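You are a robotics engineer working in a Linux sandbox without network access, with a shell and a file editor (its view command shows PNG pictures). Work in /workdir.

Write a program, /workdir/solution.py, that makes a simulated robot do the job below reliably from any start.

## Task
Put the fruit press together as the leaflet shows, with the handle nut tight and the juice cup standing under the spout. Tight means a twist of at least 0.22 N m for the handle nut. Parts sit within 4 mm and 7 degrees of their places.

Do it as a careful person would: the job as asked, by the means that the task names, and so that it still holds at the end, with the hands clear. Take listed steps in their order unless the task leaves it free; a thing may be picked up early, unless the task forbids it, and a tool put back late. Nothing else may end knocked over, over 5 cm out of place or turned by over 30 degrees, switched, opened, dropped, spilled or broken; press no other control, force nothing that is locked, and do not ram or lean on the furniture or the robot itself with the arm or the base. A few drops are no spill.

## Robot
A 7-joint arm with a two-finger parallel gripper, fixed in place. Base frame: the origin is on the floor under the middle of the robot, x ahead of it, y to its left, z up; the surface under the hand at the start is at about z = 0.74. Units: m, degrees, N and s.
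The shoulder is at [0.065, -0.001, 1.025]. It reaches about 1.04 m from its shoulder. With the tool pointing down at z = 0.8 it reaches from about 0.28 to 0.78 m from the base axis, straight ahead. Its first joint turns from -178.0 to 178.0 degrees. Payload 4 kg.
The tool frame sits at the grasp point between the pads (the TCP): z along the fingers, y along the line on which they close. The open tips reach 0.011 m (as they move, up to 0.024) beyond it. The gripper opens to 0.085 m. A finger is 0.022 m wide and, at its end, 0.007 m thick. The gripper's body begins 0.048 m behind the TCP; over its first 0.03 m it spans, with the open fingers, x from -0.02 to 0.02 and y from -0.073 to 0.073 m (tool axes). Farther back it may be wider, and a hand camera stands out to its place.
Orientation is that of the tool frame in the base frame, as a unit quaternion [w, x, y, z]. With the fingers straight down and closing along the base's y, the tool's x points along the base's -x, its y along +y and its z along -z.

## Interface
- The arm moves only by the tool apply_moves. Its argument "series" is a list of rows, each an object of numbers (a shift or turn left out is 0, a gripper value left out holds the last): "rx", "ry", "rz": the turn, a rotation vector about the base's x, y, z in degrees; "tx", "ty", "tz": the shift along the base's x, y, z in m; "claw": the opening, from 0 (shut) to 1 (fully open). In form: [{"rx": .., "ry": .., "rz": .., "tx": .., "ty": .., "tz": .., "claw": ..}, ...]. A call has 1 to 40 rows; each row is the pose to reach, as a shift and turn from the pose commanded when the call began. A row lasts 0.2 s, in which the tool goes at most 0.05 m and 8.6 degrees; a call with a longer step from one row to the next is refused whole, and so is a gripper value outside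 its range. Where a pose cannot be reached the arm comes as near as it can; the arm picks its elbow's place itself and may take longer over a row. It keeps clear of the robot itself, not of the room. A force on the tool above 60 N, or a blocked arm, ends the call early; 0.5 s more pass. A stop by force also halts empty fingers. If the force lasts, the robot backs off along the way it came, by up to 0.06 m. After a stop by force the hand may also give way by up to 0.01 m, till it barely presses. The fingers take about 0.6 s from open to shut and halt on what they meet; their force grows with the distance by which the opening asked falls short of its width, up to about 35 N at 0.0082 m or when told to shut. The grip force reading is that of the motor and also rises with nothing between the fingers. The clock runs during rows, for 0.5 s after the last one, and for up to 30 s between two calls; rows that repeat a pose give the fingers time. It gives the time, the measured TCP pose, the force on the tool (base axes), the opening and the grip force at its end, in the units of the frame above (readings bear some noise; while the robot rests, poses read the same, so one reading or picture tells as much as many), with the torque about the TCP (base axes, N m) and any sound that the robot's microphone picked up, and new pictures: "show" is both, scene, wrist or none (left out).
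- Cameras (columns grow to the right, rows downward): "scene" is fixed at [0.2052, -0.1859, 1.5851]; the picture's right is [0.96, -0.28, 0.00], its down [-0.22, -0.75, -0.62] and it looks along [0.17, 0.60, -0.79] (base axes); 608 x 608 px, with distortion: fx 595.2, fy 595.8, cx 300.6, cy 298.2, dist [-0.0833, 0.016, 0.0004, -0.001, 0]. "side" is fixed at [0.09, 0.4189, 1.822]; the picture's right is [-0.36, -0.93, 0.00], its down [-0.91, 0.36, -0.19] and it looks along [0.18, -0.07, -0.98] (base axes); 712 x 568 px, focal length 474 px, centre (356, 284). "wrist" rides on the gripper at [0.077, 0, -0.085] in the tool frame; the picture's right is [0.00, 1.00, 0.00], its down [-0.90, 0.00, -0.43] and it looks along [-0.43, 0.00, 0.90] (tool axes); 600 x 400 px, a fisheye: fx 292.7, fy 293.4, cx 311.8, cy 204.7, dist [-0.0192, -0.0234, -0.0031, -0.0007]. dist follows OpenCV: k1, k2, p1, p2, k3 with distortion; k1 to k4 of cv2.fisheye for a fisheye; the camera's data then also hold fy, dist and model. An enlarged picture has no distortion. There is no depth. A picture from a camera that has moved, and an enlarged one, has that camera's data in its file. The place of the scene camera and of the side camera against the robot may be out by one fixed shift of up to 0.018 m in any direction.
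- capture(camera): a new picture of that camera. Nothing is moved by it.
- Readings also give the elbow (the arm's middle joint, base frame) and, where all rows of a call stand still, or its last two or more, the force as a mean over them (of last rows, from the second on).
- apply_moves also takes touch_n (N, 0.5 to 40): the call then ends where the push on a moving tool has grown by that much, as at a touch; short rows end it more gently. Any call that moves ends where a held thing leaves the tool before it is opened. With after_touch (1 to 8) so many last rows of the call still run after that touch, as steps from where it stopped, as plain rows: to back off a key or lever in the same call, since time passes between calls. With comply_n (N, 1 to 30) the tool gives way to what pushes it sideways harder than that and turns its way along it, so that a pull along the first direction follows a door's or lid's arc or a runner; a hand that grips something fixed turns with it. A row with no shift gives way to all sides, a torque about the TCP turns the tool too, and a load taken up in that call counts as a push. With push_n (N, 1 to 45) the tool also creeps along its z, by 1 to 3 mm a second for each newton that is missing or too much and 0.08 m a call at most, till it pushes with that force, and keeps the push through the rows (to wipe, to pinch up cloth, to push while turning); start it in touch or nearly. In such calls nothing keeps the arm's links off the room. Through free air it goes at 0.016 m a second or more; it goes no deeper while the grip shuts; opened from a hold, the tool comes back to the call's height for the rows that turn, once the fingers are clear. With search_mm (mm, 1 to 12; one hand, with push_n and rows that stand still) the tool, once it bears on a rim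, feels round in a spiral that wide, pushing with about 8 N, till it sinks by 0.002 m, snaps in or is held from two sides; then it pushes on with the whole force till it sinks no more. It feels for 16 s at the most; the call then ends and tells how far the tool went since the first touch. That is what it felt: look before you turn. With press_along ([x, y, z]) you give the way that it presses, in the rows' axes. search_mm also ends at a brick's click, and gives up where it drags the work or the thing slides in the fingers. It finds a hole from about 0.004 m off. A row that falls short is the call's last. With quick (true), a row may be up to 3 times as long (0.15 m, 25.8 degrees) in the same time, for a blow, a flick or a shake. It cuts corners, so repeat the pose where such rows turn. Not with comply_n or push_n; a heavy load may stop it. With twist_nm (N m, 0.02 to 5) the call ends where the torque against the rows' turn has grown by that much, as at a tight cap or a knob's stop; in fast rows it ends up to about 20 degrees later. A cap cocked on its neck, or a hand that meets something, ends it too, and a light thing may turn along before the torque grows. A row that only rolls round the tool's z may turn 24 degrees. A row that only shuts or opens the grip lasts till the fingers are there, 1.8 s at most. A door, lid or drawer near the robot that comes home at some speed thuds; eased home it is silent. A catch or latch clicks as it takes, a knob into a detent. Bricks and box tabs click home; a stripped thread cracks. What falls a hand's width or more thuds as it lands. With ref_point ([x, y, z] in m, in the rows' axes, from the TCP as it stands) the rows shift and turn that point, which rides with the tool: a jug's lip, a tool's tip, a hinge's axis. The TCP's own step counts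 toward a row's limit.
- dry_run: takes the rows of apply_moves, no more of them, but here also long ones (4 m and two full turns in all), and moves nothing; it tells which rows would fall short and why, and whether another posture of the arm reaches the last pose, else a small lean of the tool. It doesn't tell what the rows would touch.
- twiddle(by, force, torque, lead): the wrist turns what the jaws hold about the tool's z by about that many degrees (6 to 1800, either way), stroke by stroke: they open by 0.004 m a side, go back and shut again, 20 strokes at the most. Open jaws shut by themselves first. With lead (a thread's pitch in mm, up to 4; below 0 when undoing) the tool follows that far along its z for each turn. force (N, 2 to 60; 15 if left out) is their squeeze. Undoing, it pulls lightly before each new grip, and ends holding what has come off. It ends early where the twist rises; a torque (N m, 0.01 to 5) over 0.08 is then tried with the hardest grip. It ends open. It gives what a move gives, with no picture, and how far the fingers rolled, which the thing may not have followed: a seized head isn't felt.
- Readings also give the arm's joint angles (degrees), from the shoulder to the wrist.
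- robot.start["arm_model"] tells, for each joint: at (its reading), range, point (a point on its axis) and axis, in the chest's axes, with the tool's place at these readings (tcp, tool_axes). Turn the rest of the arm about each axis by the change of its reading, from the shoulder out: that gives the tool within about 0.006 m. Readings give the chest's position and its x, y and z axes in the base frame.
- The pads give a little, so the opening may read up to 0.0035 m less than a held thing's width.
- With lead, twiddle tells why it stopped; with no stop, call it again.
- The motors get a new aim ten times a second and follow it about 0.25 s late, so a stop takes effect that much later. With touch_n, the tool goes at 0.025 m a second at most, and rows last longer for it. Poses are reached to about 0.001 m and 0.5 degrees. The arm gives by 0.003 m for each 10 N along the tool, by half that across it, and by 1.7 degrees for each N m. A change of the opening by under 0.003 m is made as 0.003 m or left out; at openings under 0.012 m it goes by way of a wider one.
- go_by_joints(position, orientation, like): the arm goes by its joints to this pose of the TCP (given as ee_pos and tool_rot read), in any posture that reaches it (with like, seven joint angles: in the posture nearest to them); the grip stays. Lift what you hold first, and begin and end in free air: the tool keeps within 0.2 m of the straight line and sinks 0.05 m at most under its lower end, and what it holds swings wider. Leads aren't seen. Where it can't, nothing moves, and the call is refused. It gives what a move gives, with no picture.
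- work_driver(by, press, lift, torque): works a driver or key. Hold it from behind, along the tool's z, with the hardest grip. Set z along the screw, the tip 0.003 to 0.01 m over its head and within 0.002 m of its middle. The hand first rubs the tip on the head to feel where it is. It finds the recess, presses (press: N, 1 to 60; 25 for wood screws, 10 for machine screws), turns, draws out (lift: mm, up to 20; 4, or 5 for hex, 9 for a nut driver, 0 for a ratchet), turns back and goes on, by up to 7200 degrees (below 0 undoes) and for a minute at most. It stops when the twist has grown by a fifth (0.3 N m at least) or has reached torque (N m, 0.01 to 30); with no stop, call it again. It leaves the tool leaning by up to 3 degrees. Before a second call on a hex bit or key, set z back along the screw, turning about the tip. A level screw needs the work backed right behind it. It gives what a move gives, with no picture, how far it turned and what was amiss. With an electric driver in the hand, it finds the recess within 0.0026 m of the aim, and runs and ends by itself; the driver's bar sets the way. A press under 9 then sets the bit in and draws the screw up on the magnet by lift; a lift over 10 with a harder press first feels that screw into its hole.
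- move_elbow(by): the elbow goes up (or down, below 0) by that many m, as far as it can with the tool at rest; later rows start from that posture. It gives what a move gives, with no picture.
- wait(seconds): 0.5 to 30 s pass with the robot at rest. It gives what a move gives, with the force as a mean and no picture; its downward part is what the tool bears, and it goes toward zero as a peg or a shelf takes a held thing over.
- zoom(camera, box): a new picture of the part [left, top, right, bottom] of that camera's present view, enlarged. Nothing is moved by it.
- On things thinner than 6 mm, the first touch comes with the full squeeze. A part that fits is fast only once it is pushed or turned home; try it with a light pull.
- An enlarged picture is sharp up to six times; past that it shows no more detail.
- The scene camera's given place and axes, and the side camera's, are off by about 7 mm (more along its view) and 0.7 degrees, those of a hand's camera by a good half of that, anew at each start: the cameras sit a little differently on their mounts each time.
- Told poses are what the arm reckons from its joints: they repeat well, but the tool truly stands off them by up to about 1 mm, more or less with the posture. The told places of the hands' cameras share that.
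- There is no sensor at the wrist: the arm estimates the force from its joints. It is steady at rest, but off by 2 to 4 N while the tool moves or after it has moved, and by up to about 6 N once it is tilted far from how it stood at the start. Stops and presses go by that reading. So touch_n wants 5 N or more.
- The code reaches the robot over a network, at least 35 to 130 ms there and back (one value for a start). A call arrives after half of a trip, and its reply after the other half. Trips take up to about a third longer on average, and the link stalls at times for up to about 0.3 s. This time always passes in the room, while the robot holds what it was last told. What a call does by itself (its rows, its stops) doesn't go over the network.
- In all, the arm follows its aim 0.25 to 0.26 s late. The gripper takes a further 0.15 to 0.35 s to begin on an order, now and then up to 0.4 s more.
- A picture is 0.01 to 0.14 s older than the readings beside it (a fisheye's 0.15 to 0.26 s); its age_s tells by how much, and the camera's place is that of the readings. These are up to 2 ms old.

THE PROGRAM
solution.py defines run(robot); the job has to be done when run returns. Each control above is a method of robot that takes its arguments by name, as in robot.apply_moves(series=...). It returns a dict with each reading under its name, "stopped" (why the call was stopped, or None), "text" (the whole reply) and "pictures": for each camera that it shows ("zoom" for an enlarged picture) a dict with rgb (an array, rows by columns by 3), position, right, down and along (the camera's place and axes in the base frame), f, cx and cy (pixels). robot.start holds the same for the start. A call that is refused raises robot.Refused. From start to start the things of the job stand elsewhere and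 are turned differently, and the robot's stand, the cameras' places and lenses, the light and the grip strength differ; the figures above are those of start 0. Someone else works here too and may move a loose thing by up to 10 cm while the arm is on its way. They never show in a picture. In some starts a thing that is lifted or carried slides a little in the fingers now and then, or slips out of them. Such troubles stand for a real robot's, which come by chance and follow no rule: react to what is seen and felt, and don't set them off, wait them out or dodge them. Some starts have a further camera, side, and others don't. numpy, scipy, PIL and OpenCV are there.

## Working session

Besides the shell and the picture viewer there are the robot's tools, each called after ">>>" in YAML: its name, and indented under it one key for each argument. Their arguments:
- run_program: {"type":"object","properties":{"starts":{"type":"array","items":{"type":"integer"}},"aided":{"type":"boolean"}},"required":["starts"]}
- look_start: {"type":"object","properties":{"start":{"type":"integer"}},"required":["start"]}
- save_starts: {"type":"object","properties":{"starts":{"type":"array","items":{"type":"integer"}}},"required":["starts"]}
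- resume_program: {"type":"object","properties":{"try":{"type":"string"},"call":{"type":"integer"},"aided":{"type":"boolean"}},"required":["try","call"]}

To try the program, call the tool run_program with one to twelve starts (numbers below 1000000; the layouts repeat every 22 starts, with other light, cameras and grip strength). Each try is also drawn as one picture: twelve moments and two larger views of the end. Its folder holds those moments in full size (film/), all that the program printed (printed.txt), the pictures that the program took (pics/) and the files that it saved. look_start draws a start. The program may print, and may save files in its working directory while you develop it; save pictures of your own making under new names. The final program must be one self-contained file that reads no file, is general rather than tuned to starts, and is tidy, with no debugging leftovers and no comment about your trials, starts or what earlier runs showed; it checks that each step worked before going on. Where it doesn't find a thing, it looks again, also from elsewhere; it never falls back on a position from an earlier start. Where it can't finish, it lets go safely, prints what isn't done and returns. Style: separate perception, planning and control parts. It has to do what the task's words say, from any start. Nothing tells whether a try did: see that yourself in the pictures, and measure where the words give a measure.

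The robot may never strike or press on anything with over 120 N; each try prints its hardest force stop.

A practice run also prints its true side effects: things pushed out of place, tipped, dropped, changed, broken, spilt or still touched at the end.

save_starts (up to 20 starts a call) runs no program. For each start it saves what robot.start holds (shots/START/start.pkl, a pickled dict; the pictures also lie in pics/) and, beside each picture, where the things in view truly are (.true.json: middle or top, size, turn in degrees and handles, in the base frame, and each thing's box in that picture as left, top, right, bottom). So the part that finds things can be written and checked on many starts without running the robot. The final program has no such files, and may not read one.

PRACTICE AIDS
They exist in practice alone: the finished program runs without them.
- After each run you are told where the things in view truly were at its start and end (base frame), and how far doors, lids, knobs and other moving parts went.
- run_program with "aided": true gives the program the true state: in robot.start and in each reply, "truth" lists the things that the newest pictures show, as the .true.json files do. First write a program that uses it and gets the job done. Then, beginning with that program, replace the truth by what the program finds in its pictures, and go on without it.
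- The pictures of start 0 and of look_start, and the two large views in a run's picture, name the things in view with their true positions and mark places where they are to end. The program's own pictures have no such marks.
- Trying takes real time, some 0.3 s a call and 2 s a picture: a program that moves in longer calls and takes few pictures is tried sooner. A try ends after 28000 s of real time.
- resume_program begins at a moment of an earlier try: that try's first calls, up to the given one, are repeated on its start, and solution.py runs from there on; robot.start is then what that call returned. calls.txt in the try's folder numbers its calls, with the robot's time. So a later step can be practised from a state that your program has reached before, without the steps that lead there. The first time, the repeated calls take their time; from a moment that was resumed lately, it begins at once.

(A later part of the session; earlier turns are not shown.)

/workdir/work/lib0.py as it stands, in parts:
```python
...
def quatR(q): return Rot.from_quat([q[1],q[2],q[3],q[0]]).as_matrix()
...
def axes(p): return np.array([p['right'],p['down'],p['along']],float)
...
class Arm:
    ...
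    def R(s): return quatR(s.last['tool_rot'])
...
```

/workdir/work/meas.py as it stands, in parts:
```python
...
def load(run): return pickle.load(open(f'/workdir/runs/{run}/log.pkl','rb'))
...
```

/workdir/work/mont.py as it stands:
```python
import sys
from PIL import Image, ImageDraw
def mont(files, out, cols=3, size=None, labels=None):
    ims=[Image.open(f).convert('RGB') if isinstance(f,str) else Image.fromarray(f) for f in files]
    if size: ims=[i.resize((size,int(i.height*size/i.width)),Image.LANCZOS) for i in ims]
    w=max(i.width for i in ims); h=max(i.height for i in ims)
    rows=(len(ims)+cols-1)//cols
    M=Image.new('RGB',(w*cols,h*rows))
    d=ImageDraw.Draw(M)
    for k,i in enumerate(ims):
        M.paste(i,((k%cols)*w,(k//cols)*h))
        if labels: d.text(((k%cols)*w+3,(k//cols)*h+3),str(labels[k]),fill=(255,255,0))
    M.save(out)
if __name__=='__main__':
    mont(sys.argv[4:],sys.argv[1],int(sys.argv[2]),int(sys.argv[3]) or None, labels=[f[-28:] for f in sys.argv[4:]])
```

```bash
cd /workdir; cat work/lib0.py; cat work/dev.py; cat work/t1.py; cat solution.py
```

```text
import numpy as np, pickle, cv2
from scipy.spatial.transform import Rotation as Rot
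def quatR(q): return Rot.from_quat([q[1],q[2],q[3],q[0]]).as_matrix()
def Rz(a): return Rot.from_euler('z',a,degrees=True).as_matrix()
def Ry(a): return Rot.from_euler('y',a,degrees=True).as_matrix()
def Rx(a): return Rot.from_euler('x',a,degrees=True).as_matrix()
def down(az,tilt=0):
    """tool down, camera side (tool x) toward azimuth az; tilt about tool y"""
    return Rz(az)@np.diag([1.,-1,-1])@Ry(tilt)
CAM_P=np.array([0.077,0,-0.085])
def axes(p): return np.array([p['right'],p['down'],p['along']],float)
def project(p,X):
    c=(np.atleast_2d(X)-p['position'])@axes(p).T
    x=c[:,:2]/c[:,2:]
    m=p.get('model')
    if m=='fisheye':
        r=np.hypot(c[:,0],c[:,1]); th=np.arctan2(r,c[:,2]); k=p['dist']
        td=th*(1+k[0]*th**2+k[1]*th**4+k[2]*th**6+k[3]*th**8)
        x=c[:,:2]*(td/np.maximum(r,1e-9))[:,None]
    elif m=='radial':
        k=p['dist']; r2=(x**2).sum(1); a,b=x.T
        s=1+k[0]*r2+k[1]*r2**2+k[4]*r2**3
        x=np.c_[a*s+2*k[2]*a*b+k[3]*(r2+2*a*a), b*s+k[2]*(r2+2*b*b)+2*k[3]*a*b]
    return x*[p['f'],p.get('fy',p['f'])]+[p['cx'],p['cy']]
class Arm:
    def __init__(s,robot):
        s.r=robot; s.last=robot.start; s.log=[]; s.claw=1.0
        s.wrist=robot.start['pictures'].get('wrist') if robot.start.get('pictures') else None
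    @property
    def p(s): return np.array(s.last['ee_pos'])
    @property
    def R(s): return quatR(s.last['tool_rot'])
    @property
    def q(s): return np.array(s.last['joint angles'])
    def call(s,name,tag='',**kw):
        r=getattr(s.r,name)(**kw)
        if 'ee_pos' in r: s.last=r
        s.log.append(dict(name=name,tag=tag,kw=kw,reply=r,p=s.p,R=s.R,q=s.q))
        return r
    def save(s,f='log.pkl'): pickle.dump(s.log,open(f,'wb'))
    def go(s,p,R=None,claw=None,step=0.04,**kw):
        p=np.array(p,float); R0=s.R
        if R is None: R=R0
        az0=np.degrees(np.arctan2(R0[1,0],R0[0,0])); az1=np.degrees(np.arctan2(R[1,0],R[0,0]))
        daz=(az1-az0+180)%360-180
        b0=np.degrees(np.arctan2(s.p[1],s.p[0]-.06)); b1=np.degrees(np.arctan2(p[1],p[0]-.06))
        j7=s.q[6]+daz-(b1-b0)
        if j7>175: daz-=360
        if j7<-175: daz+=360
        rest=Rot.from_matrix(R0.T@Rz(-daz)@R).as_rotvec()
        d=p-s.p
        n=int(max(1,np.ceil(np.linalg.norm(d)/step),np.ceil((abs(daz)+np.degrees(np.linalg.norm(rest)))/8)))
        P=[(d*t,Rz(daz*t)@R0@Rot.from_rotvec(rest*t).as_matrix()) for t in np.arange(1,n+1)/n]
        bp,bR=np.zeros(3),R0
        for i in range(0,n,20):
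            rows=[]
            for dp,Rr in P[i:i+20]:
                rv=Rot.from_matrix(Rr@bR.T).as_rotvec(degrees=True); t=dp-bp
                row=dict(tx=t[0],ty=t[1],tz=t[2],rx=rv[0],ry=rv[1],rz=rv[2])
                if claw is not None: row['claw']=claw
                rows.append({k:float(v) for k,v in row.items()})
            r=s.call('apply_moves',series=rows,**kw)
            bp,bR=P[i:i+20][-1]
        return r
    def cam(s):
        R=s.R; A=np.array([[0,1,0],[-.9024,0,-.4308],[-.4308,0,.9024]])@R.T
        return dict(position=s.p+R@CAM_P,right=A[0],down=A[1],along=A[2],f=292.7,fy=293.4,cx=311.8,cy=204.7,dist=[-0.0192, -0.0234, -0.0031, -0.0007],model='fisheye')
    def zoom_at(s,X,half,tag=''):
        c=s.cam(); u=project(c,X)[0]
        h=max(half/np.linalg.norm(X-c['position'])*292.7,33)
        box=[u[0]-1.5*h,u[1]-h,u[0]+1.5*h,u[1]+h]
        return s.call('zoom',tag=tag,camera='wrist',box=[int(round(b)) for b in box])
    def view(s,X,dist,az,tilt=0,off=12):
        """put X at distance dist, 'off' degrees above the optical axis"""
        R=down(az,tilt); a=np.radians(25.5-off)
        p=np.array(X)-R@(CAM_P+dist*np.array([-np.sin(a),0,np.cos(a)]))
        return s.go(p,R)

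class Kin:
    def __init__(s,start):
        m=start['arm_model']; C=np.array(start['chest axes']).T; o=np.array(start['chest position'])
        s.at=np.array(m['at']); s.lim=np.array(m['range'])
        s.pt=np.array(m['point'])@C.T+o; s.ax=np.array(m['axis'])@C.T; s.ax/=np.linalg.norm(s.ax,axis=1)[:,None]
        s.tcp=C@m['tcp']+o; s.R0=C@np.array(m['tool_axes']).T
    def fk(s,q,jac=False):
        R=np.eye(3); t=np.zeros(3); P=[];A=[]
        for a,p,d in zip(s.ax,s.pt,np.radians(q-s.at)):
            P.append(R@p+t); A.append(R@a)
            Q=cv2.Rodrigues(a*d)[0]
            t=t+R@(p-Q@p); R=R@Q
        p=R@s.tcp+t
        if not jac: return p,R@s.R0
        P=np.array(P);A=np.array(A)
        return p,R@s.R0,np.vstack([np.cross(A,p-P).T,A.T])
    def ik(s,p,R,q0,it=60):
        q=np.array(q0,float)
        for _ in range(it):
            pp,RR,J=s.fk(q,True)
            e=np.r_[p-pp,0.3*cv2.Rodrigues(R@RR.T)[0].ravel()]; J[3:]*=0.3
            if np.linalg.norm(e)<1e-4: break
            dq=np.degrees(J.T@np.linalg.solve(J@J.T+1e-4*np.eye(6),e))
            q=q+dq*min(1,15/np.abs(dq).max())
            q[:6]=np.clip(q[:6],s.lim[:6,0],s.lim[:6,1])
        q[6]=(q[6]+180)%360-180
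        return q,np.linalg.norm(e)
    def natural(s,p,R):
        az=np.degrees(np.arctan2(p[1],p[0]-.06))
        yaw=np.degrees(np.arctan2(R[1,0],R[0,0]))
        return s.ik(np.array(p),R,[az,25,0,80,0,75,(yaw-az+180)%360-180])
def wxyz(R):
    q=Rot.from_matrix(R).as_quat(); return [float(q[3]),float(q[0]),float(q[1]),float(q[2])]
def home(a,p,R):
    k=Kin(a.r.start); q,e=k.natural(p,R); print('home',q.round(1),e)
    r=a.call('go_by_joints',position=[float(x) for x in p],orientation=wxyz(R),like=[float(x) for x in q]); print(r['text'])
def zoom_at(s,X,half,tag=''):
    c=s.cam(); u=project(c,X)[0]
    h=min(max(half/np.linalg.norm(X-c['position'])*292.7,33),199)
    u=np.clip(u,[1.5*h,h],[600-1.5*h,400-h])
    box=[u[0]-1.5*h,u[1]-h,u[0]+1.5*h,u[1]+h]
    return s.call('zoom',tag=tag,camera='wrist',box=[int(round(b)) for b in box])
Arm.zoom_at=zoom_at
def jview(a,X,dist,az,tilt=0,off=8):
    R=down(az,tilt); an=np.radians(25.5-off)
    p=np.array(X)-R@(CAM_P+dist*np.array([-np.sin(an),0,np.cos(an)]))
    k=Kin(a.r.start); q,e=k.natural(p,R)
    if e>1e-3 or abs(q[6])>174: print('skip',X,az,tilt,e,q); return False
    try:
        a.call('go_by_joints',position=[float(x) for x in p],orientation=wxyz(R),like=[float(x) for x in q])
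    except a.r.Refused as ex:
        print('refused',X,az,tilt,ex); return False
    a.call('wait',seconds=0.5)
    return True
def zoom_at(s,X,half,tag=''):
    c=s.cam(); u=project(c,X)[0]
    h=min(max(half/np.linalg.norm(X-c['position'])*292.7,50),199)
    u=np.clip(u,[h,h],[600-h,400-h])
    box=[u[0]-h,u[1]-h,u[0]+h,u[1]+h]
    return s.call('zoom',tag=tag,camera='wrist',box=[int(round(b)) for b in box])
Arm.zoom_at=zoom_at
def tip(g): return 0.011+np.sqrt(.0575**2-(.037-(.0854-g)/2)**2)-.044
def joints_to(a,p,R):
    k=Kin(a.r.start); q,e=k.natural(p,R)
    a.call('go_by_joints',position=[float(x) for x in p],orientation=wxyz(R),like=[float(x) for x in q]); a.call('wait',seconds=0.5)
def grip(a,gap): return a.call('apply_moves',series=[dict(claw=float(gap/0.085))]*3)
def szoom(a,X,half,tag,cam='scene'):
    c=a.r.start['pictures'][cam]; u=project(c,X)[0]; h=max(half/np.linalg.norm(X-c['position'])*c['f'],50)
    u=np.clip(u,[h,h],np.array(c['rgb'].shape[1::-1])-h)
    return a.call('zoom',tag=tag,camera=cam,box=[int(round(b)) for b in [u[0]-h,u[1]-h,u[0]+h,u[1]+h]])
def st(a,msg=''):
    r=a.last; print(msg,a.p,r['contact_force'],r.get('moment'),r['finger_gap'],r['gripper_force'],r['stopped'],'t',r['time_s'])
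"""loads the source parts into one namespace for offline tests"""
import glob,sys,pickle,time
sys.path.insert(0,'/workdir/work')
import types
S=types.ModuleType('S'); sys.modules['S']=S
exec(compile(''.join(open(f).read() for f in sorted(glob.glob('/workdir/src/[a-y]_*.py'))),'/workdir/work/joined.py','exec'),S.__dict__)
open('/workdir/work/joined.py','w').write(''.join(open(f).read() for f in sorted(glob.glob('/workdir/src/[a-y]_*.py'))))
globals().update({k:v for k,v in S.__dict__.items() if not k.startswith('__')})
from mont import mont
np.set_printoptions(precision=4,suppress=True,linewidth=160)
def rgb_of(view): return (np.clip(cv2.cvtColor(view.lab,cv2.COLOR_Lab2RGB),0,1)*255).astype('u1')
def overlay(view,items,blockers=(),im=None):
    im=rgb_of(view) if im is None else im
    for shape,pose in items:
        m=match(shape,pose,view,blockers,2.0); r=misfit(view,m,pose)
        for u,w,e in zip(view.project(moved(pose,m[0])),m[3],r):
            cv2.circle(im,(int(u[0]*8),int(u[1]*8)),9,(255,255,0) if w>.4 and abs(e)<1.3 else (255,0,255),-1,cv2.LINE_AA,3)
    return im
def desc(T): return f"[{T[0,3]*1000:.1f} {T[1,3]*1000:.1f} {T[2,3]*1000:.1f}] yaw {bearing(T[:3,0]):.1f} tilt {angle_between(T[:3,2],UP):.1f}"
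from dev import *
from lib0 import quatR
L=pickle.load(open('/workdir/runs/005_start2/log.pkl','rb'))
def V(e,mount=np.eye(4)): return View(e['reply']['pictures']['zoom'],mount,frame(e['R'],e['p']))
views=[V(L[i]) for i in (4,10,16,22,28,34)]
poses=[]
for v in views:
    t=time.time(); tv=TopView(v,.82); c=tv.spot(np.vstack(BASE.edges[:2])[::2],[shift(z=.74)],1); t1=time.time()
    f=max((locate(BASE,p,[v],spread(3,6,.3,2),tries=1) for p in best_yaw(BASE,c[0][1],v,3)),key=lambda f:f.support)
    print(c[0][0],desc(f.pose),f.support,f.seen,v.faint,t1-t,time.time()-t1); poses.append(f.pose)
t=time.time(); mount,fit=calibrate(views,poses); print(mount[:3,3],rotation_between(np.eye(4),mount),desc(fit.pose),fit.support,time.time()-t)
mount2,fit=calibrate([views[k] for k in (0,1,2,5)],[poses[k] for k in (0,1,2,5)]); print(mount2[:3,3],rotation_between(np.eye(4),mount2),desc(fit.pose),fit.support)
for tag,sh,p in (('stave',STAVE,shift(.505,.169,.748)@turn('z',-45)),('spacer',SPACER,shift(.612,.323,.748)),('cup',CUP,shift(.743,.238,.748)),('washer',WASHER,shift(.3965,.6245,.748)),('plate',PLATE,shift(.3,.578,.748)),('disc',DISC,shift(.225,.482,.748)),('hoop',HOOP,shift(.101,.645,.748)),('ring',RING,shift(.236,.786,.748)@turn('z',-44))):
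    for e in L:
        if e['tag']==tag:
            t=time.time(); f=locate(sh,shift(.002,-.002,.002)@p,[V(e,mount)],spread(3,3,4,4)); print(tag,desc(f.pose),round(f.support,2),f.seen,round(time.time()-t,2))
import sys, os, time
sys.path.insert(0,'/workdir/work')
from lib0 import *
def run(robot):
    a=Arm(robot)
    t0=time.time()
    try:
        cam=robot.start['pictures']['scene']['position']
        joints_to(a,[0.42,0.3,1.1],down(90))
        X=np.array([0.715,0.385,0.76])
        for az,tilt,d in ((20,25,.28),(25,45,.3),(90,0,.24),(-40,20,.28)):
            if jview(a,X,d,az,tilt): a.zoom_at(X,.08,'nut')
        joints_to(a,[0.42,0.3,1.1],down(90))
        p=np.array([0.30,0.42,1.05]); v=cam-p; az=np.degrees(np.arctan2(v[1],v[0])); el=np.degrees(np.arcsin(v[2]/np.linalg.norm(v)))
        R=down(az,el); joints_to(a,p,R)
        for g in (.085,.047,.01):
            grip(a,g); st(a,'g'); szoom(a,p-R[:,2]*.055,.11,'hand'); a.call('zoom',tag='fingers',camera='wrist',box=[150,100,450,400])
        R=R@Rz(90); joints_to(a,p,R); szoom(a,p-R[:,2]*.06,.12,'hand')
        # palm depth
        S=np.array([.46208,.46331,.938])
        grip(a,.028)
        joints_to(a,S+[0,0,.06],down(135))
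        r=a.go(S+[0,0,-.08],step=.005,touch_n=6); st(a,'palm'); print(r['text'])
        a.go(S+[0,0,.06])
        # hoop
        H=np.array([.1017,.645,.748]); az=85; R=down(az,0); G=H+R[:,1]*.0552
        joints_to(a,G+[0,0,.2],R); grip(a,.04)
        a.go(G+[0,0,.003+tip(.015)]); grip(a,0); st(a,'hoop')
        a.go(G+[0,0,.25]); a.call('wait',seconds=.5); st(a,'lift'); a.call('capture',camera='wrist',tag='held')
        R=down(az,0); R=Rot.from_rotvec(np.radians(95)*np.array([0,1.,0])).as_matrix()@R
        a.go([0.05,.55,1.15],R); a.call('wait',seconds=.5); st(a,'show')
        szoom(a,a.p-a.R[:,1]*.055,.08,'under')
    finally:
        a.save(); print(time.time()-t0)
```

View /workdir/start0/pics/000_scene.png

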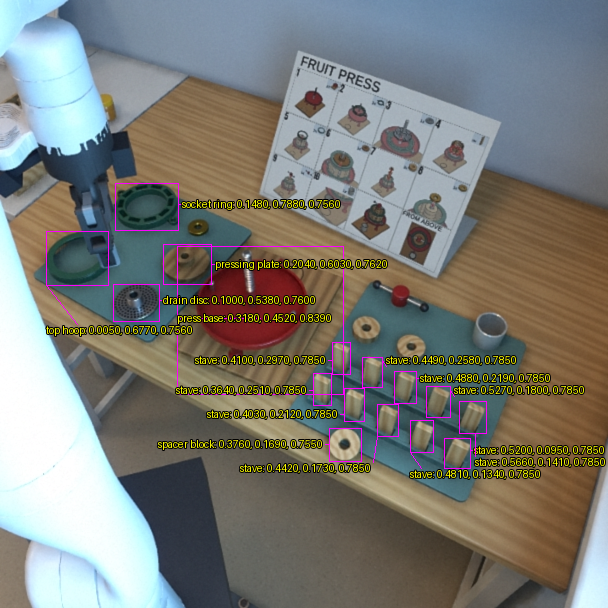

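```bash
cd /workdir/work; python3 mont.py m.png 5 400 $(for i in $(seq 0 19); do ls ../shots/$i/pics/*scene.png; done); ls ../shots/0 ../shots/0/pics; cat tab.py; python3 tab.py | head -80
```

```text
../shots/0:
pics
start.pkl

../shots/0/pics:
000_scene.json
000_scene.png
000_scene.true.json
000_side.json
000_side.png
000_side.true.json
000_wrist.json
000_wrist.png
000_wrist.true.json
import pickle, json, glob, numpy as np
for i in range(20):
    s=pickle.load(open(f'shots/{i}/start.pkl','rb'))
    T={}
    for f in glob.glob(f'shots/{i}/pics/*.true.json'):
        for t in json.load(open(f))['things']:
            T[(t['name'],tuple(t['centre']))]=t
    print('==',i,s['ee_pos'],s['tool_rot'],s['joint angles'],s['chest position'], 'sh',s['arm_model']['point'][1])
    print('   cams',{k:(np.round(p['position'],2).tolist(),p['rgb'].shape[:2],p['f'],p.get('model')) for k,p in s['pictures'].items()})
    n=0
    for (nm,c),t in T.items():
        if nm=='stave':
            n+=1
            if n not in (1,10): continue
        print('   ',nm,c,t['size'],t['yaw'],t['tilt'],t['foot_top_z'])Traceback (most recent call last):
  File "/workdir/work/tab.py", line 3, in <module>
    s=pickle.load(open(f'shots/{i}/start.pkl','rb'))
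                  ~~~~^^^^^^^^^^^^^^^^^^^^^^^^^^^^^
FileNotFoundError: [Errno 2] No such file or directory: 'shots/0/start.pkl'
```

View /workdir/work/m.png

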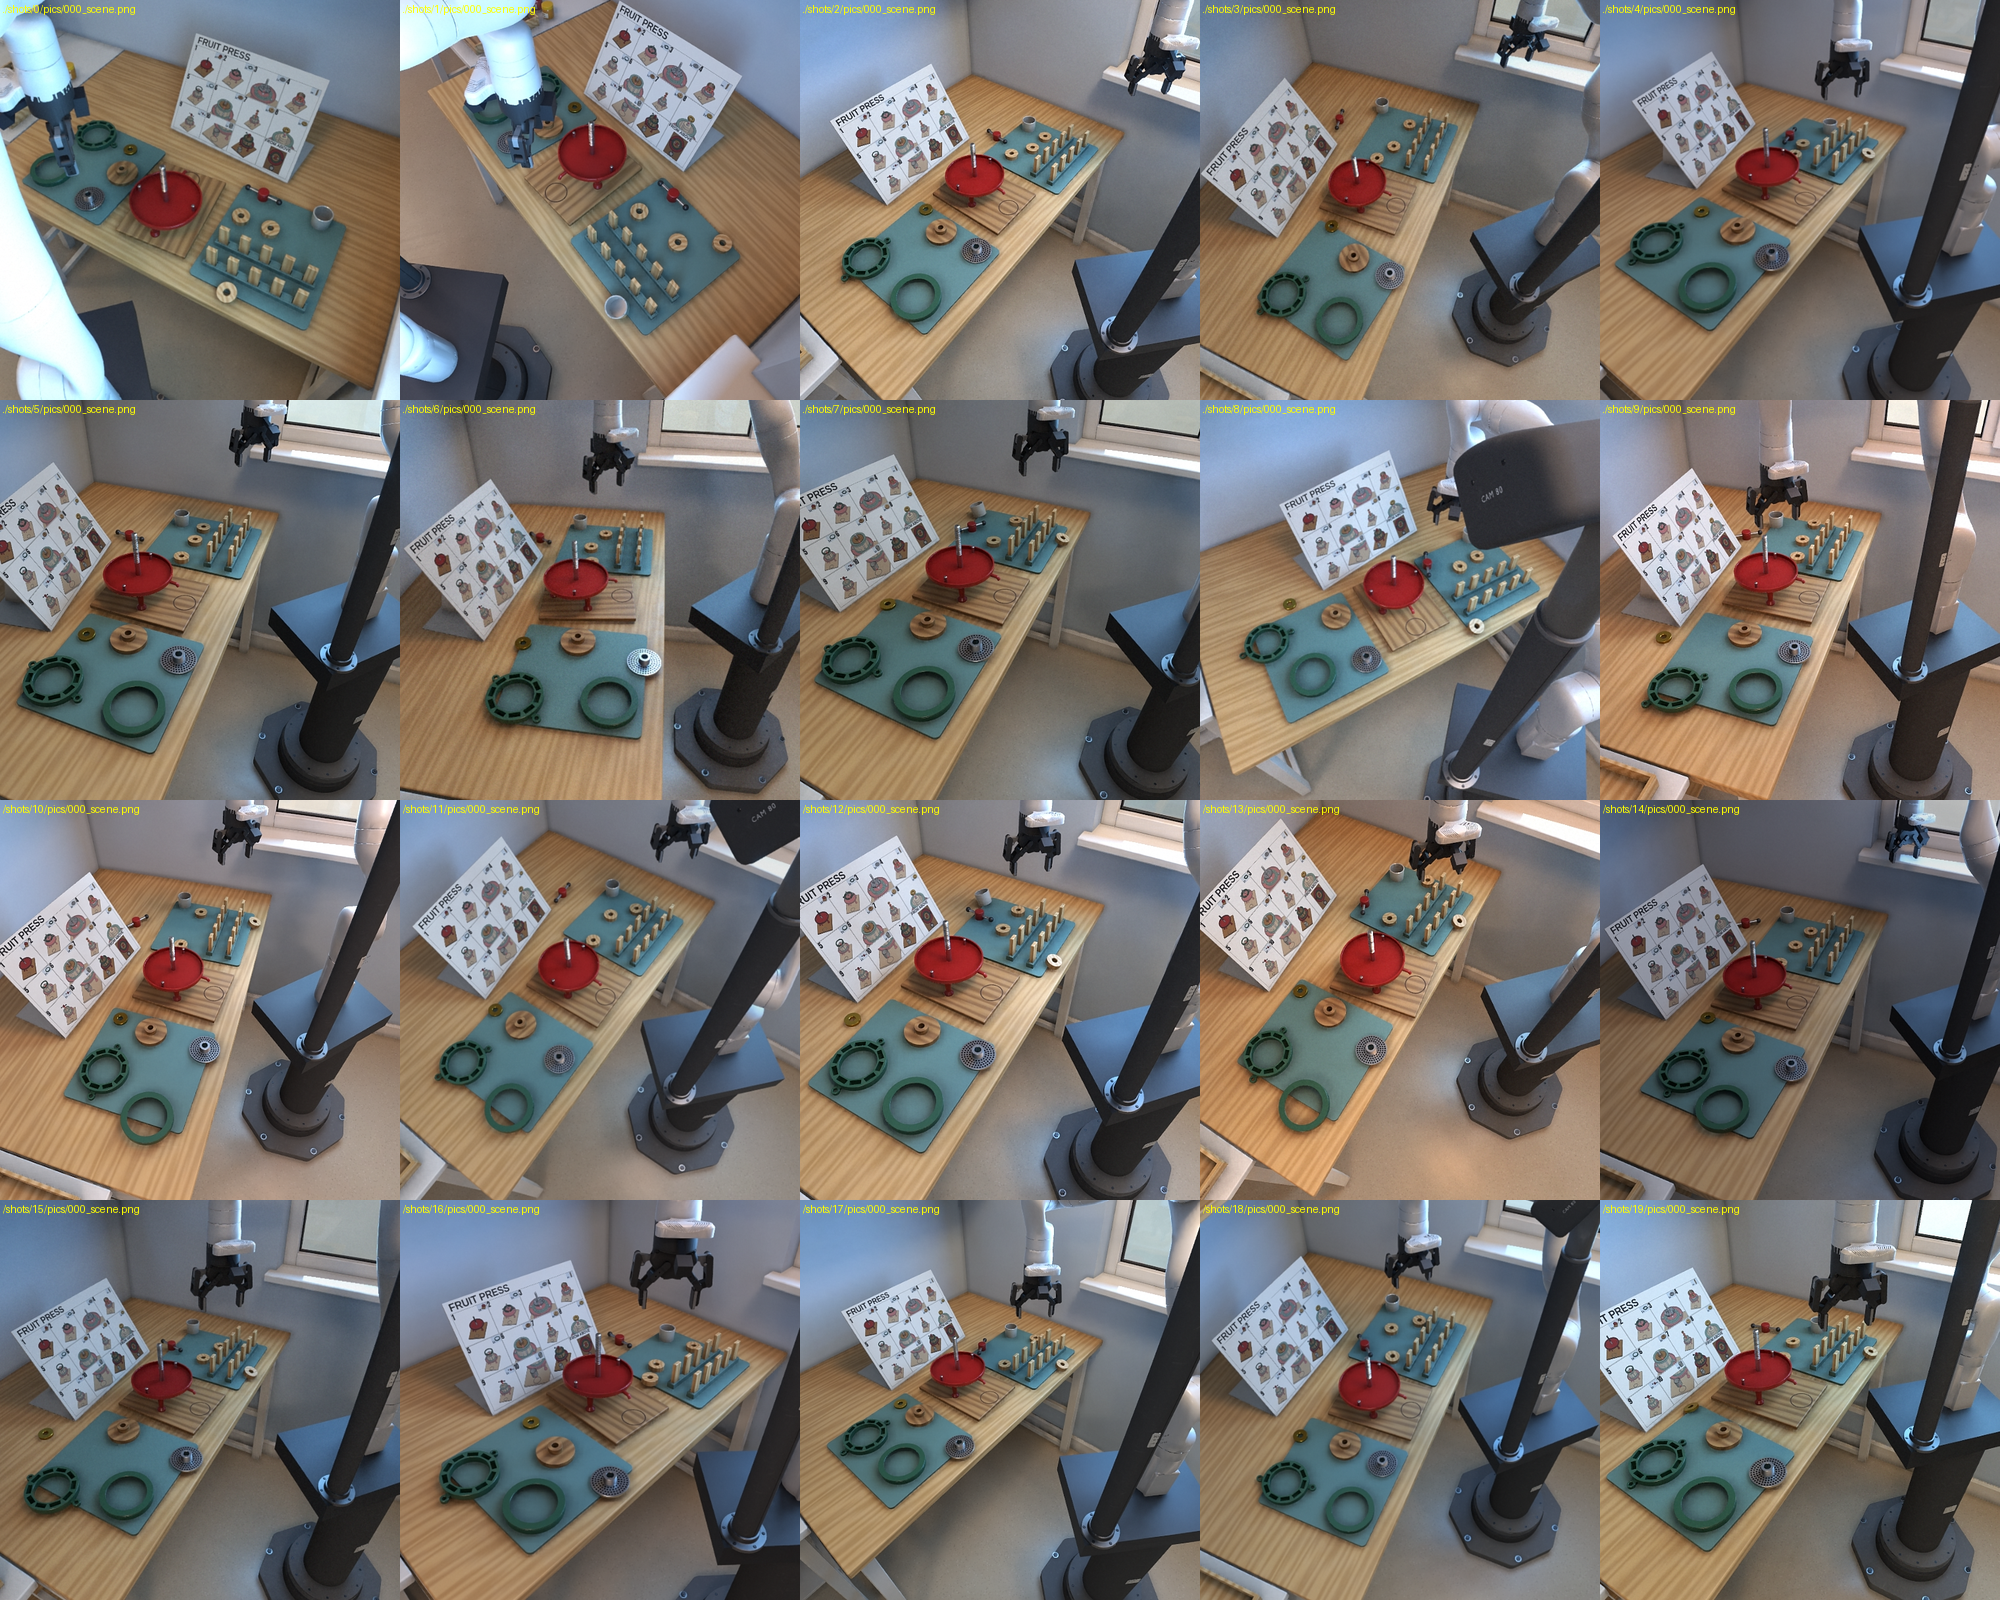

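```bash
cd /workdir; python3 - <<'E'
import pickle, json, glob, numpy as np
for i in range(20):
    s=pickle.load(open(f'shots/{i}/start.pkl','rb'))
    T={}
    for f in glob.glob(f'shots/{i}/pics/*.true.json'):
        for t in json.load(open(f))['things']:
            T[(t['name'],tuple(t['centre']))]=t
    out=[]
    n=0
    st=[np.array(c) for (nm,c) in T if nm=='stave']
    def pol(c): return f"{np.hypot(c[0]-.06,c[1]):.2f}/{np.degrees(np.arctan2(c[1],c[0]-.06)):.0f}"
    for (nm,c),t in T.items():
        if nm=='stave': continue
        out.append(f"{nm.split()[-1][:4]} {pol(c)}"+(f" y{t['yaw']:.0f}" if 'base' in nm else ''))
    r=[np.hypot(c[0]-.06,c[1]) for c in st]; a=[np.degrees(np.arctan2(c[1],c[0]-.06)) for c in st]
    print(i,np.round(s['joint angles']).astype(int).tolist(),' '.join(out),f"st r{min(r):.2f}-{max(r):.2f} a{min(a):.0f}..{max(a):.0f}", {k:np.round(p['position'],2).tolist() for k,p in s['pictures'].items() if k!='wrist'})
print(json.dumps(json.load(open('shots/0/pics/000_scene.true.json'))['things'][0]))
s=pickle.load(open(f'shots/2/start.pkl','rb')); print(s['arm_model']); print({k:v for k,v in s['pictures']['scene'].items() if k!='rgb'}); print({k:v for k,v in s['pictures']['wrist'].items() if k!='rgb'})
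E
```

```text
0 [79, 7, -1, 90, 0, 84, 100] base 0.52/60 y139 ring 0.79/84 hoop 0.68/95 disc 0.54/86 plat 0.62/77 bloc 0.36/28 st r0.39-0.53 a12..40 {'scene': [0.21, -0.19, 1.59], 'side': [0.09, 0.42, 1.82]}
1 [60, 14, -1, 83, 0, 83, 118] base 0.59/64 y-42 ring 0.84/84 hoop 0.74/94 disc 0.61/87 plat 0.69/79 bloc 0.59/45 st r0.45-0.55 a20..46 {'scene': [0.45, -0.08, 1.66], 'side': [0.33, 0.57, 1.87]}
2 [118, -35, 79, 91, 35, 95, 142] base 0.58/49 y-45 ring 0.81/77 hoop 0.65/86 disc 0.51/71 plat 0.63/67 bloc 0.64/30 st r0.46-0.61 a5..29 {'scene': [-0.33, 0.48, 1.56], 'side': [0.22, 0.23, 1.85]}
3 [12, 19, 31, 81, -10, 83, -162] base 0.59/54 y-45 ring 0.82/81 hoop 0.69/90 disc 0.52/82 plat 0.61/75 bloc 0.62/39 st r0.45-0.59 a10..35 {'scene': [-0.23, 0.64, 1.7], 'side': [0.29, 0.2, 1.88]}
4 [2, 22, -37, 93, 14, 69, 137] base 0.50/53 y-47 ring 0.75/79 hoop 0.62/92 disc 0.46/85 plat 0.55/75 bloc 0.41/11 st r0.40-0.55 a7..34 {'scene': [-0.45, 0.52, 1.42], 'side': [-0.01, 0.31, 1.8]}
5 [-18, 24, -51, 89, 19, 76, 144] base 0.57/61 y-46 ring 0.79/84 hoop 0.65/95 disc 0.52/87 plat 0.62/77 bloc 0.53/41 st r0.38-0.52 a10..39 {'scene': [-0.45, 0.75, 1.43], 'side': [-0.07, 0.33, 1.81]}
6 [35, 26, -6, 74, 3, 79, 139] base 0.53/54 y-38 ring 0.78/81 hoop 0.62/92 disc 0.48/87 plat 0.59/73 bloc 0.55/37 st r0.40-0.55 a7..34 {'scene': [-0.34, 0.91, 1.45], 'side': [-0.07, 0.38, 1.81]}
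7 [34, 27, -6, 75, 3, 79, 140] base 0.61/59 y-44 ring 0.87/79 hoop 0.72/89 disc 0.59/80 plat 0.70/73 bloc 0.48/21 st r0.49-0.61 a17..41 {'scene': [-0.37, 0.75, 1.39], 'side': [0.63, 0.37, 1.76]}
8 [33, 26, -8, 72, 4, 82, 139] base 0.54/54 y-45 ring 0.78/84 hoop 0.60/88 disc 0.49/78 plat 0.65/70 bloc 0.35/34 st r0.40-0.55 a7..34 {'scene': [-0.27, 0.28, 1.69], 'side': [0.35, -0.11, 2.14]}
9 [60, 17, -3, 84, 1, 80, 117] base 0.46/48 y-45 ring 0.72/84 hoop 0.54/92 disc 0.41/82 plat 0.52/71 bloc 0.48/26 st r0.36-0.53 a-2..27 {'scene': [-0.67, 0.81, 1.66], 'side': [0.05, 0.07, 2.17]}
10 [-24, 24, -63, 87, 21, 82, 139] base 0.46/56 y-50 ring 0.71/83 hoop 0.66/98 disc 0.44/88 plat 0.56/76 bloc 0.52/36 st r0.35-0.51 a3..33 {'scene': [-0.37, 0.72, 1.58], 'side': [0.03, 0.3, 1.86]}
11 [-32, 24, -67, 83, 22, 87, 146] base 0.46/55 y-44 ring 0.74/85 hoop 0.62/98 disc 0.47/87 plat 0.59/75 bloc 0.52/36 st r0.36-0.52 a3..33 {'scene': [-0.31, 0.43, 1.7], 'side': [-0.1, 0.06, 2.15]}
12 [2, 29, -40, 82, 19, 75, 137] base 0.54/53 y-46 ring 0.73/81 hoop 0.62/92 disc 0.46/81 plat 0.59/73 bloc 0.36/26 st r0.40-0.55 a7..35 {'scene': [-0.38, 0.55, 1.48], 'side': [-0.1, 0.25, 2.1]}
13 [51, 15, -3, 83, 1, 82, 126] base 0.54/66 y-38 ring 0.86/86 hoop 0.79/97 disc 0.59/90 plat 0.69/78 bloc 0.59/45 st r0.45-0.54 a21..48 {'scene': [-0.3, 0.62, 1.69], 'side': [0.3, 0.24, 1.84]}
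14 [24, 30, 44, 83, -21, 76, -158] base 0.61/63 y-45 ring 0.84/84 hoop 0.78/94 disc 0.58/91 plat 0.69/79 bloc 0.60/49 st r0.44-0.55 a20..47 {'scene': [-0.67, 0.87, 1.72], 'side': [0.14, 0.45, 1.89]}
15 [55, 15, 1, 82, 0, 83, 126] base 0.57/54 y-48 ring 0.82/84 hoop 0.65/88 disc 0.49/80 plat 0.67/70 bloc 0.59/31 st r0.45-0.59 a10..35 {'scene': [-0.43, 0.65, 1.45], 'side': [0.38, 0.17, 1.82]}
16 [66, 5, 0, 91, 0, 84, 114] base 0.51/56 y-48 ring 0.73/88 hoop 0.58/95 disc 0.43/89 plat 0.55/80 bloc 0.48/38 st r0.36-0.52 a3..32 {'scene': [-0.52, 0.46, 1.45], 'side': [0.13, 0.02, 2.16]}
17 [14, 29, -26, 78, 12, 76, 140] base 0.63/48 y-42 ring 0.80/74 hoop 0.66/80 disc 0.52/72 plat 0.68/65 bloc 0.62/32 st r0.51-0.66 a9..31 {'scene': [-0.35, 0.43, 1.46], 'side': [0.33, -0.07, 2.1]}
18 [45, 14, -2, 80, 1, 85, 132] base 0.48/68 y-43 ring 0.79/89 hoop 0.66/101 disc 0.52/93 plat 0.60/84 bloc 0.48/47 st r0.35-0.45 a16..50 {'scene': [-0.55, 0.72, 1.88], 'side': [-0.02, 0.37, 1.79]}
19 [98, 10, 0, 92, 0, 78, 82] base 0.52/72 y-42 ring 0.80/92 hoop 0.72/104 disc 0.57/102 plat 0.64/89 bloc 0.52/54 st r0.34-0.44 a20..55 {'scene': [-0.61, 0.64, 1.41], 'side': [-0.07, 0.31, 1.81]}
{"name": "press base", "centre": [0.318, 0.452, 0.839], "size": [0.2, 0.268, 0.198], "yaw": 139.0, "tilt": 0, "foot_top_z": [0.74, 0.938], "box": [177, 246, 343, 394]}
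{'at': [118.3, -35.17, 78.87, 91.26, 34.58, 95.26, 141.74], 'range': [[-175.0, 175.0], [-126.0, 126.0], [-175.0, 175.0], [2.0, 145.0], [-175.0, 175.0], [-117.0, 117.0], [-175.0, 175.0]], 'point': [[0.06, 0.0, -0.1284], [0.0647, 0.0025, 0.0], [0.1278, -0.1011, 0.172], [0.1817, -0.2039, 0.3476], [0.3414, -0.0717, 0.3706], [0.4242, -0.0064, 0.3805], [0.4243, -0.0061, 0.213]], 'axis': [[0.0, 0.0, 1.0], [-0.8804, -0.4742, 0.0], [-0.2731, 0.5071, -0.8175], [-0.5503, 0.6146, 0.5651], [-0.7828, -0.6152, -0.0932], [-0.6179, 0.7862, 0.0], [-0.0011, -0.0009, 1.0]], 'slides': [False, False, False, False, False, False, False], 'tcp': [0.4244, -0.006, 0.071], 'tool_axes': [[-1.0, 0.0016, -0.0011], [0.0016, 1.0, 0.0009], [0.0011, 0.0009, -1.0]]}
{'position': array([-0.3329,  0.4764,  1.5626]), 'right': array([-0.1351, -0.9908,  0.    ]), 'down': array([-0.7265,  0.0991, -0.68  ]), 'along': array([ 0.6737, -0.0919, -0.7332]), 'f': 524.4, 'cx': 300.6, 'cy': 298.2, 'fy': 524.9, 'dist': array([-0.0833,  0.016 ,  0.0004, -0.001 ,  0.    ]), 'model': 'radial', 'age_s': 0.125}
{'position': array([ 0.3477, -0.0062,  1.1805]), 'right': array([0.    , 1.    , 0.0013]), 'down': array([ 9.017e-01, -5.000e-04,  4.324e-01]), 'along': array([ 0.4324,  0.0011, -0.9017]), 'f': 292.7, 'cx': 311.8, 'cy': 204.7, 'fy': 293.4, 'dist': array([-0.0192, -0.0234, -0.0031, -0.0007]), 'model': 'fisheye', 'age_s': 0.259}
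```

```bash
cd /workdir/work; python3 - <<'E'
import pickle,numpy as np
np.set_printoptions(precision=4,suppress=True,linewidth=160)
L=pickle.load(open('/workdir/runs/005_start2/log.pkl','rb'))
from lib0 import *
n=0
for e in L:
    p=e['reply'].get('pictures',{})
    for k,v in p.items():
        if n<3 or e['kw'].get('camera')!='wrist' or (e['kw'].get('box') and e['kw']['box'][2]-e['kw']['box'][0]>250):
            print(e['name'],e['kw'],k,v['rgb'].shape,v['f'],v['cx'],v['cy'],(axes(v)@e['R']).round(3).tolist(),e['R'].T@(v['position']-e['p']), [x for x in e['reply'] if x!='pictures'])
        n+=1
L=pickle.load(open('/workdir/runs/006_start2/log.pkl','rb'))
for e in L:
    p=e['reply'].get('pictures',{})
    for k,v in p.items():
        if e['tag'] in('fingers','held'):
            print(e['name'],e['kw'],k,v['rgb'].shape,v['f'],v['cx'],v['cy'],(axes(v)@e['R']).round(3).tolist(),e['R'].T@(v['position']-e['p']))
    if e['kw'].get('touch_n'): print(e['reply']['text'],e['reply']['stopped'])
for i in range(20):
    s=pickle.load(open(f'../shots/{i}/start.pkl','rb')); v=s['pictures']['wrist']; R=quatR(s['tool_rot'])
    if i<6: print(i,v['f'],v['cx'],v['cy'],v['dist'],(axes(v)@R).round(4).tolist(),R.T@(v['position']-s['ee_pos']),v['rgb'].shape)
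E
```

```text
zoom {'camera': 'wrist', 'box': [150, 100, 450, 400]} zoom (600, 600, 3) 417.2 331.6 189.1 [[0.001, 1.0, -0.0], [-0.903, 0.001, -0.431], [-0.431, 0.001, 0.903]] [ 0.0763 -0.0005 -0.0846] ['stopped', 'text', '1.43 times; it has an f, cx and cy of its own']
zoom {'camera': 'wrist', 'box': [206, 57, 419, 270]} zoom (600, 600, 3) 704.5 297.6 423.3 [[0.002, 1.0, 0.0], [-0.903, 0.002, -0.43], [-0.43, 0.001, 0.903]] [ 0.0764 -0.     -0.0849] ['stopped', 'text', '2.41 times; it has an f, cx and cy of its own']
zoom {'camera': 'wrist', 'box': [262, 141, 362, 241]} zoom (600, 600, 3) 1706.7 298.6 383.3 [[0.002, 1.0, 0.0], [-0.903, 0.002, -0.43], [-0.43, 0.001, 0.903]] [ 0.0764 -0.     -0.0849] ['stopped', 'text', '5.83 times; it has an f, cx and cy of its own']
zoom {'camera': 'wrist', 'box': [150, 100, 450, 400]} zoom (600, 600, 3) 417.2 331.6 189.1 [[0.001, 1.0, 0.001], [-0.902, 0.001, -0.431], [-0.431, -0.0, 0.902]] [ 0.0766  0.0004 -0.0847]
zoom {'camera': 'wrist', 'box': [150, 100, 450, 400]} zoom (600, 600, 3) 417.2 331.6 189.1 [[0.001, 1.0, 0.001], [-0.902, 0.001, -0.431], [-0.431, -0.001, 0.902]] [ 0.0766  0.0003 -0.0847]
zoom {'camera': 'wrist', 'box': [150, 100, 450, 400]} zoom (600, 600, 3) 417.2 331.6 189.1 [[0.001, 1.0, 0.001], [-0.902, 0.001, -0.431], [-0.431, -0.001, 0.902]] [ 0.0766  0.0004 -0.0847]
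time_s: 50.1
ee_pos: [0.4621, 0.4631, 0.9008]
tool_rot: [-0.002, 0.384, 0.923, -0.002]
contact_force: [0.0, 0.8, 0.4]
moment: [-0.19, 0.04, 0.21]
finger_gap: 0.0281
gripper_force: 0.0
joint angles: [49.0, 48.4, 0.2, 58.9, -0.2, 73.0, 86.0]
elbow: [0.2712, 0.2339, 1.3041]
joints allow a turn about the tool's z of: [290.0, -100.0]
chest position: [0.0001, 0.0001, 1.0247]
chest axes: [[1.0, 0.0, 0.0], [0.0, 1.0, 0.0], [0.0, 0.0, 1.0]] None
time_s: 51.8
ee_pos: [0.4649, 0.4655, 0.8903]
tool_rot: [-0.002, 0.384, 0.923, -0.003]
contact_force: [-1.3, 1.2, -0.6]
moment: [-0.17, -0.15, -0.02]
finger_gap: 0.0281
gripper_force: 0.2
joint angles: [48.8, 49.5, -0.1, 58.6, -0.1, 72.2, 86.0]
elbow: [0.275, 0.237, 1.2981]
joints allow a turn about the tool's z of: [290.0, -100.0]
chest position: [0.0001, 0.0001, 1.0247]
chest axes: [[1.0, 0.0, 0.0], [0.0, 1.0, 0.0], [0.0, 0.0, 1.0]]
stopped in row 6: the force on the tool changed by as much as was asked; the commanded pose now lies on the row's line, as far along as the tool got stopped in row 6: the force on the tool changed by as much as was asked; the commanded pose now lies on the row's line, as far along as the tool got
capture {'camera': 'wrist'} wrist (400, 600, 3) 292.7 311.8 204.7 [[0.0, 1.0, -0.002], [-0.903, -0.001, -0.43], [-0.43, 0.002, 0.903]] [ 0.0768  0.     -0.0846]
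0 292.7 311.8 204.7 [-0.0192 -0.0234 -0.0031 -0.0007] [[0.0023, 1.0, -0.0007], [-0.9024, 0.0018, -0.4308], [-0.4308, 0.0016, 0.9024]] [ 0.077  -0.0003 -0.0847] (400, 600, 3)
1 292.7 311.8 204.7 [-0.0192 -0.0234 -0.0031 -0.0007] [[-0.0007, 1.0, 0.0009], [-0.9028, -0.0003, -0.4299], [-0.4299, -0.0011, 0.9028]] [ 0.0764  0.0004 -0.0847] (400, 600, 3)
2 292.7 311.8 204.7 [-0.0192 -0.0234 -0.0031 -0.0007] [[0.002, 1.0, 0.0007], [-0.9026, 0.0022, -0.4306], [-0.4306, 0.0002, 0.9026]] [ 0.0766 -0.0001 -0.0852] (400, 600, 3)
3 292.7 311.8 204.7 [-0.0192 -0.0234 -0.0031 -0.0007] [[-0.0005, 1.0, 0.0011], [-0.9027, 0.0, -0.4302], [-0.4302, -0.0012, 0.9027]] [ 0.0771  0.     -0.0845] (400, 600, 3)
4 292.7 311.8 204.7 [-0.0192 -0.0234 -0.0031 -0.0007] [[0.0004, 1.0, -0.0008], [-0.9035, 0.0001, -0.4286], [-0.4286, 0.0008, 0.9035]] [ 0.077   0.0003 -0.0848] (400, 600, 3)
5 292.7 311.8 204.7 [-0.0192 -0.0234 -0.0031 -0.0007] [[-0.001, 1.0, -0.0016], [-0.9031, -0.0016, -0.4294], [-0.4294, 0.001, 0.9031]] [ 0.0771  0.     -0.0847] (400, 600, 3)
```

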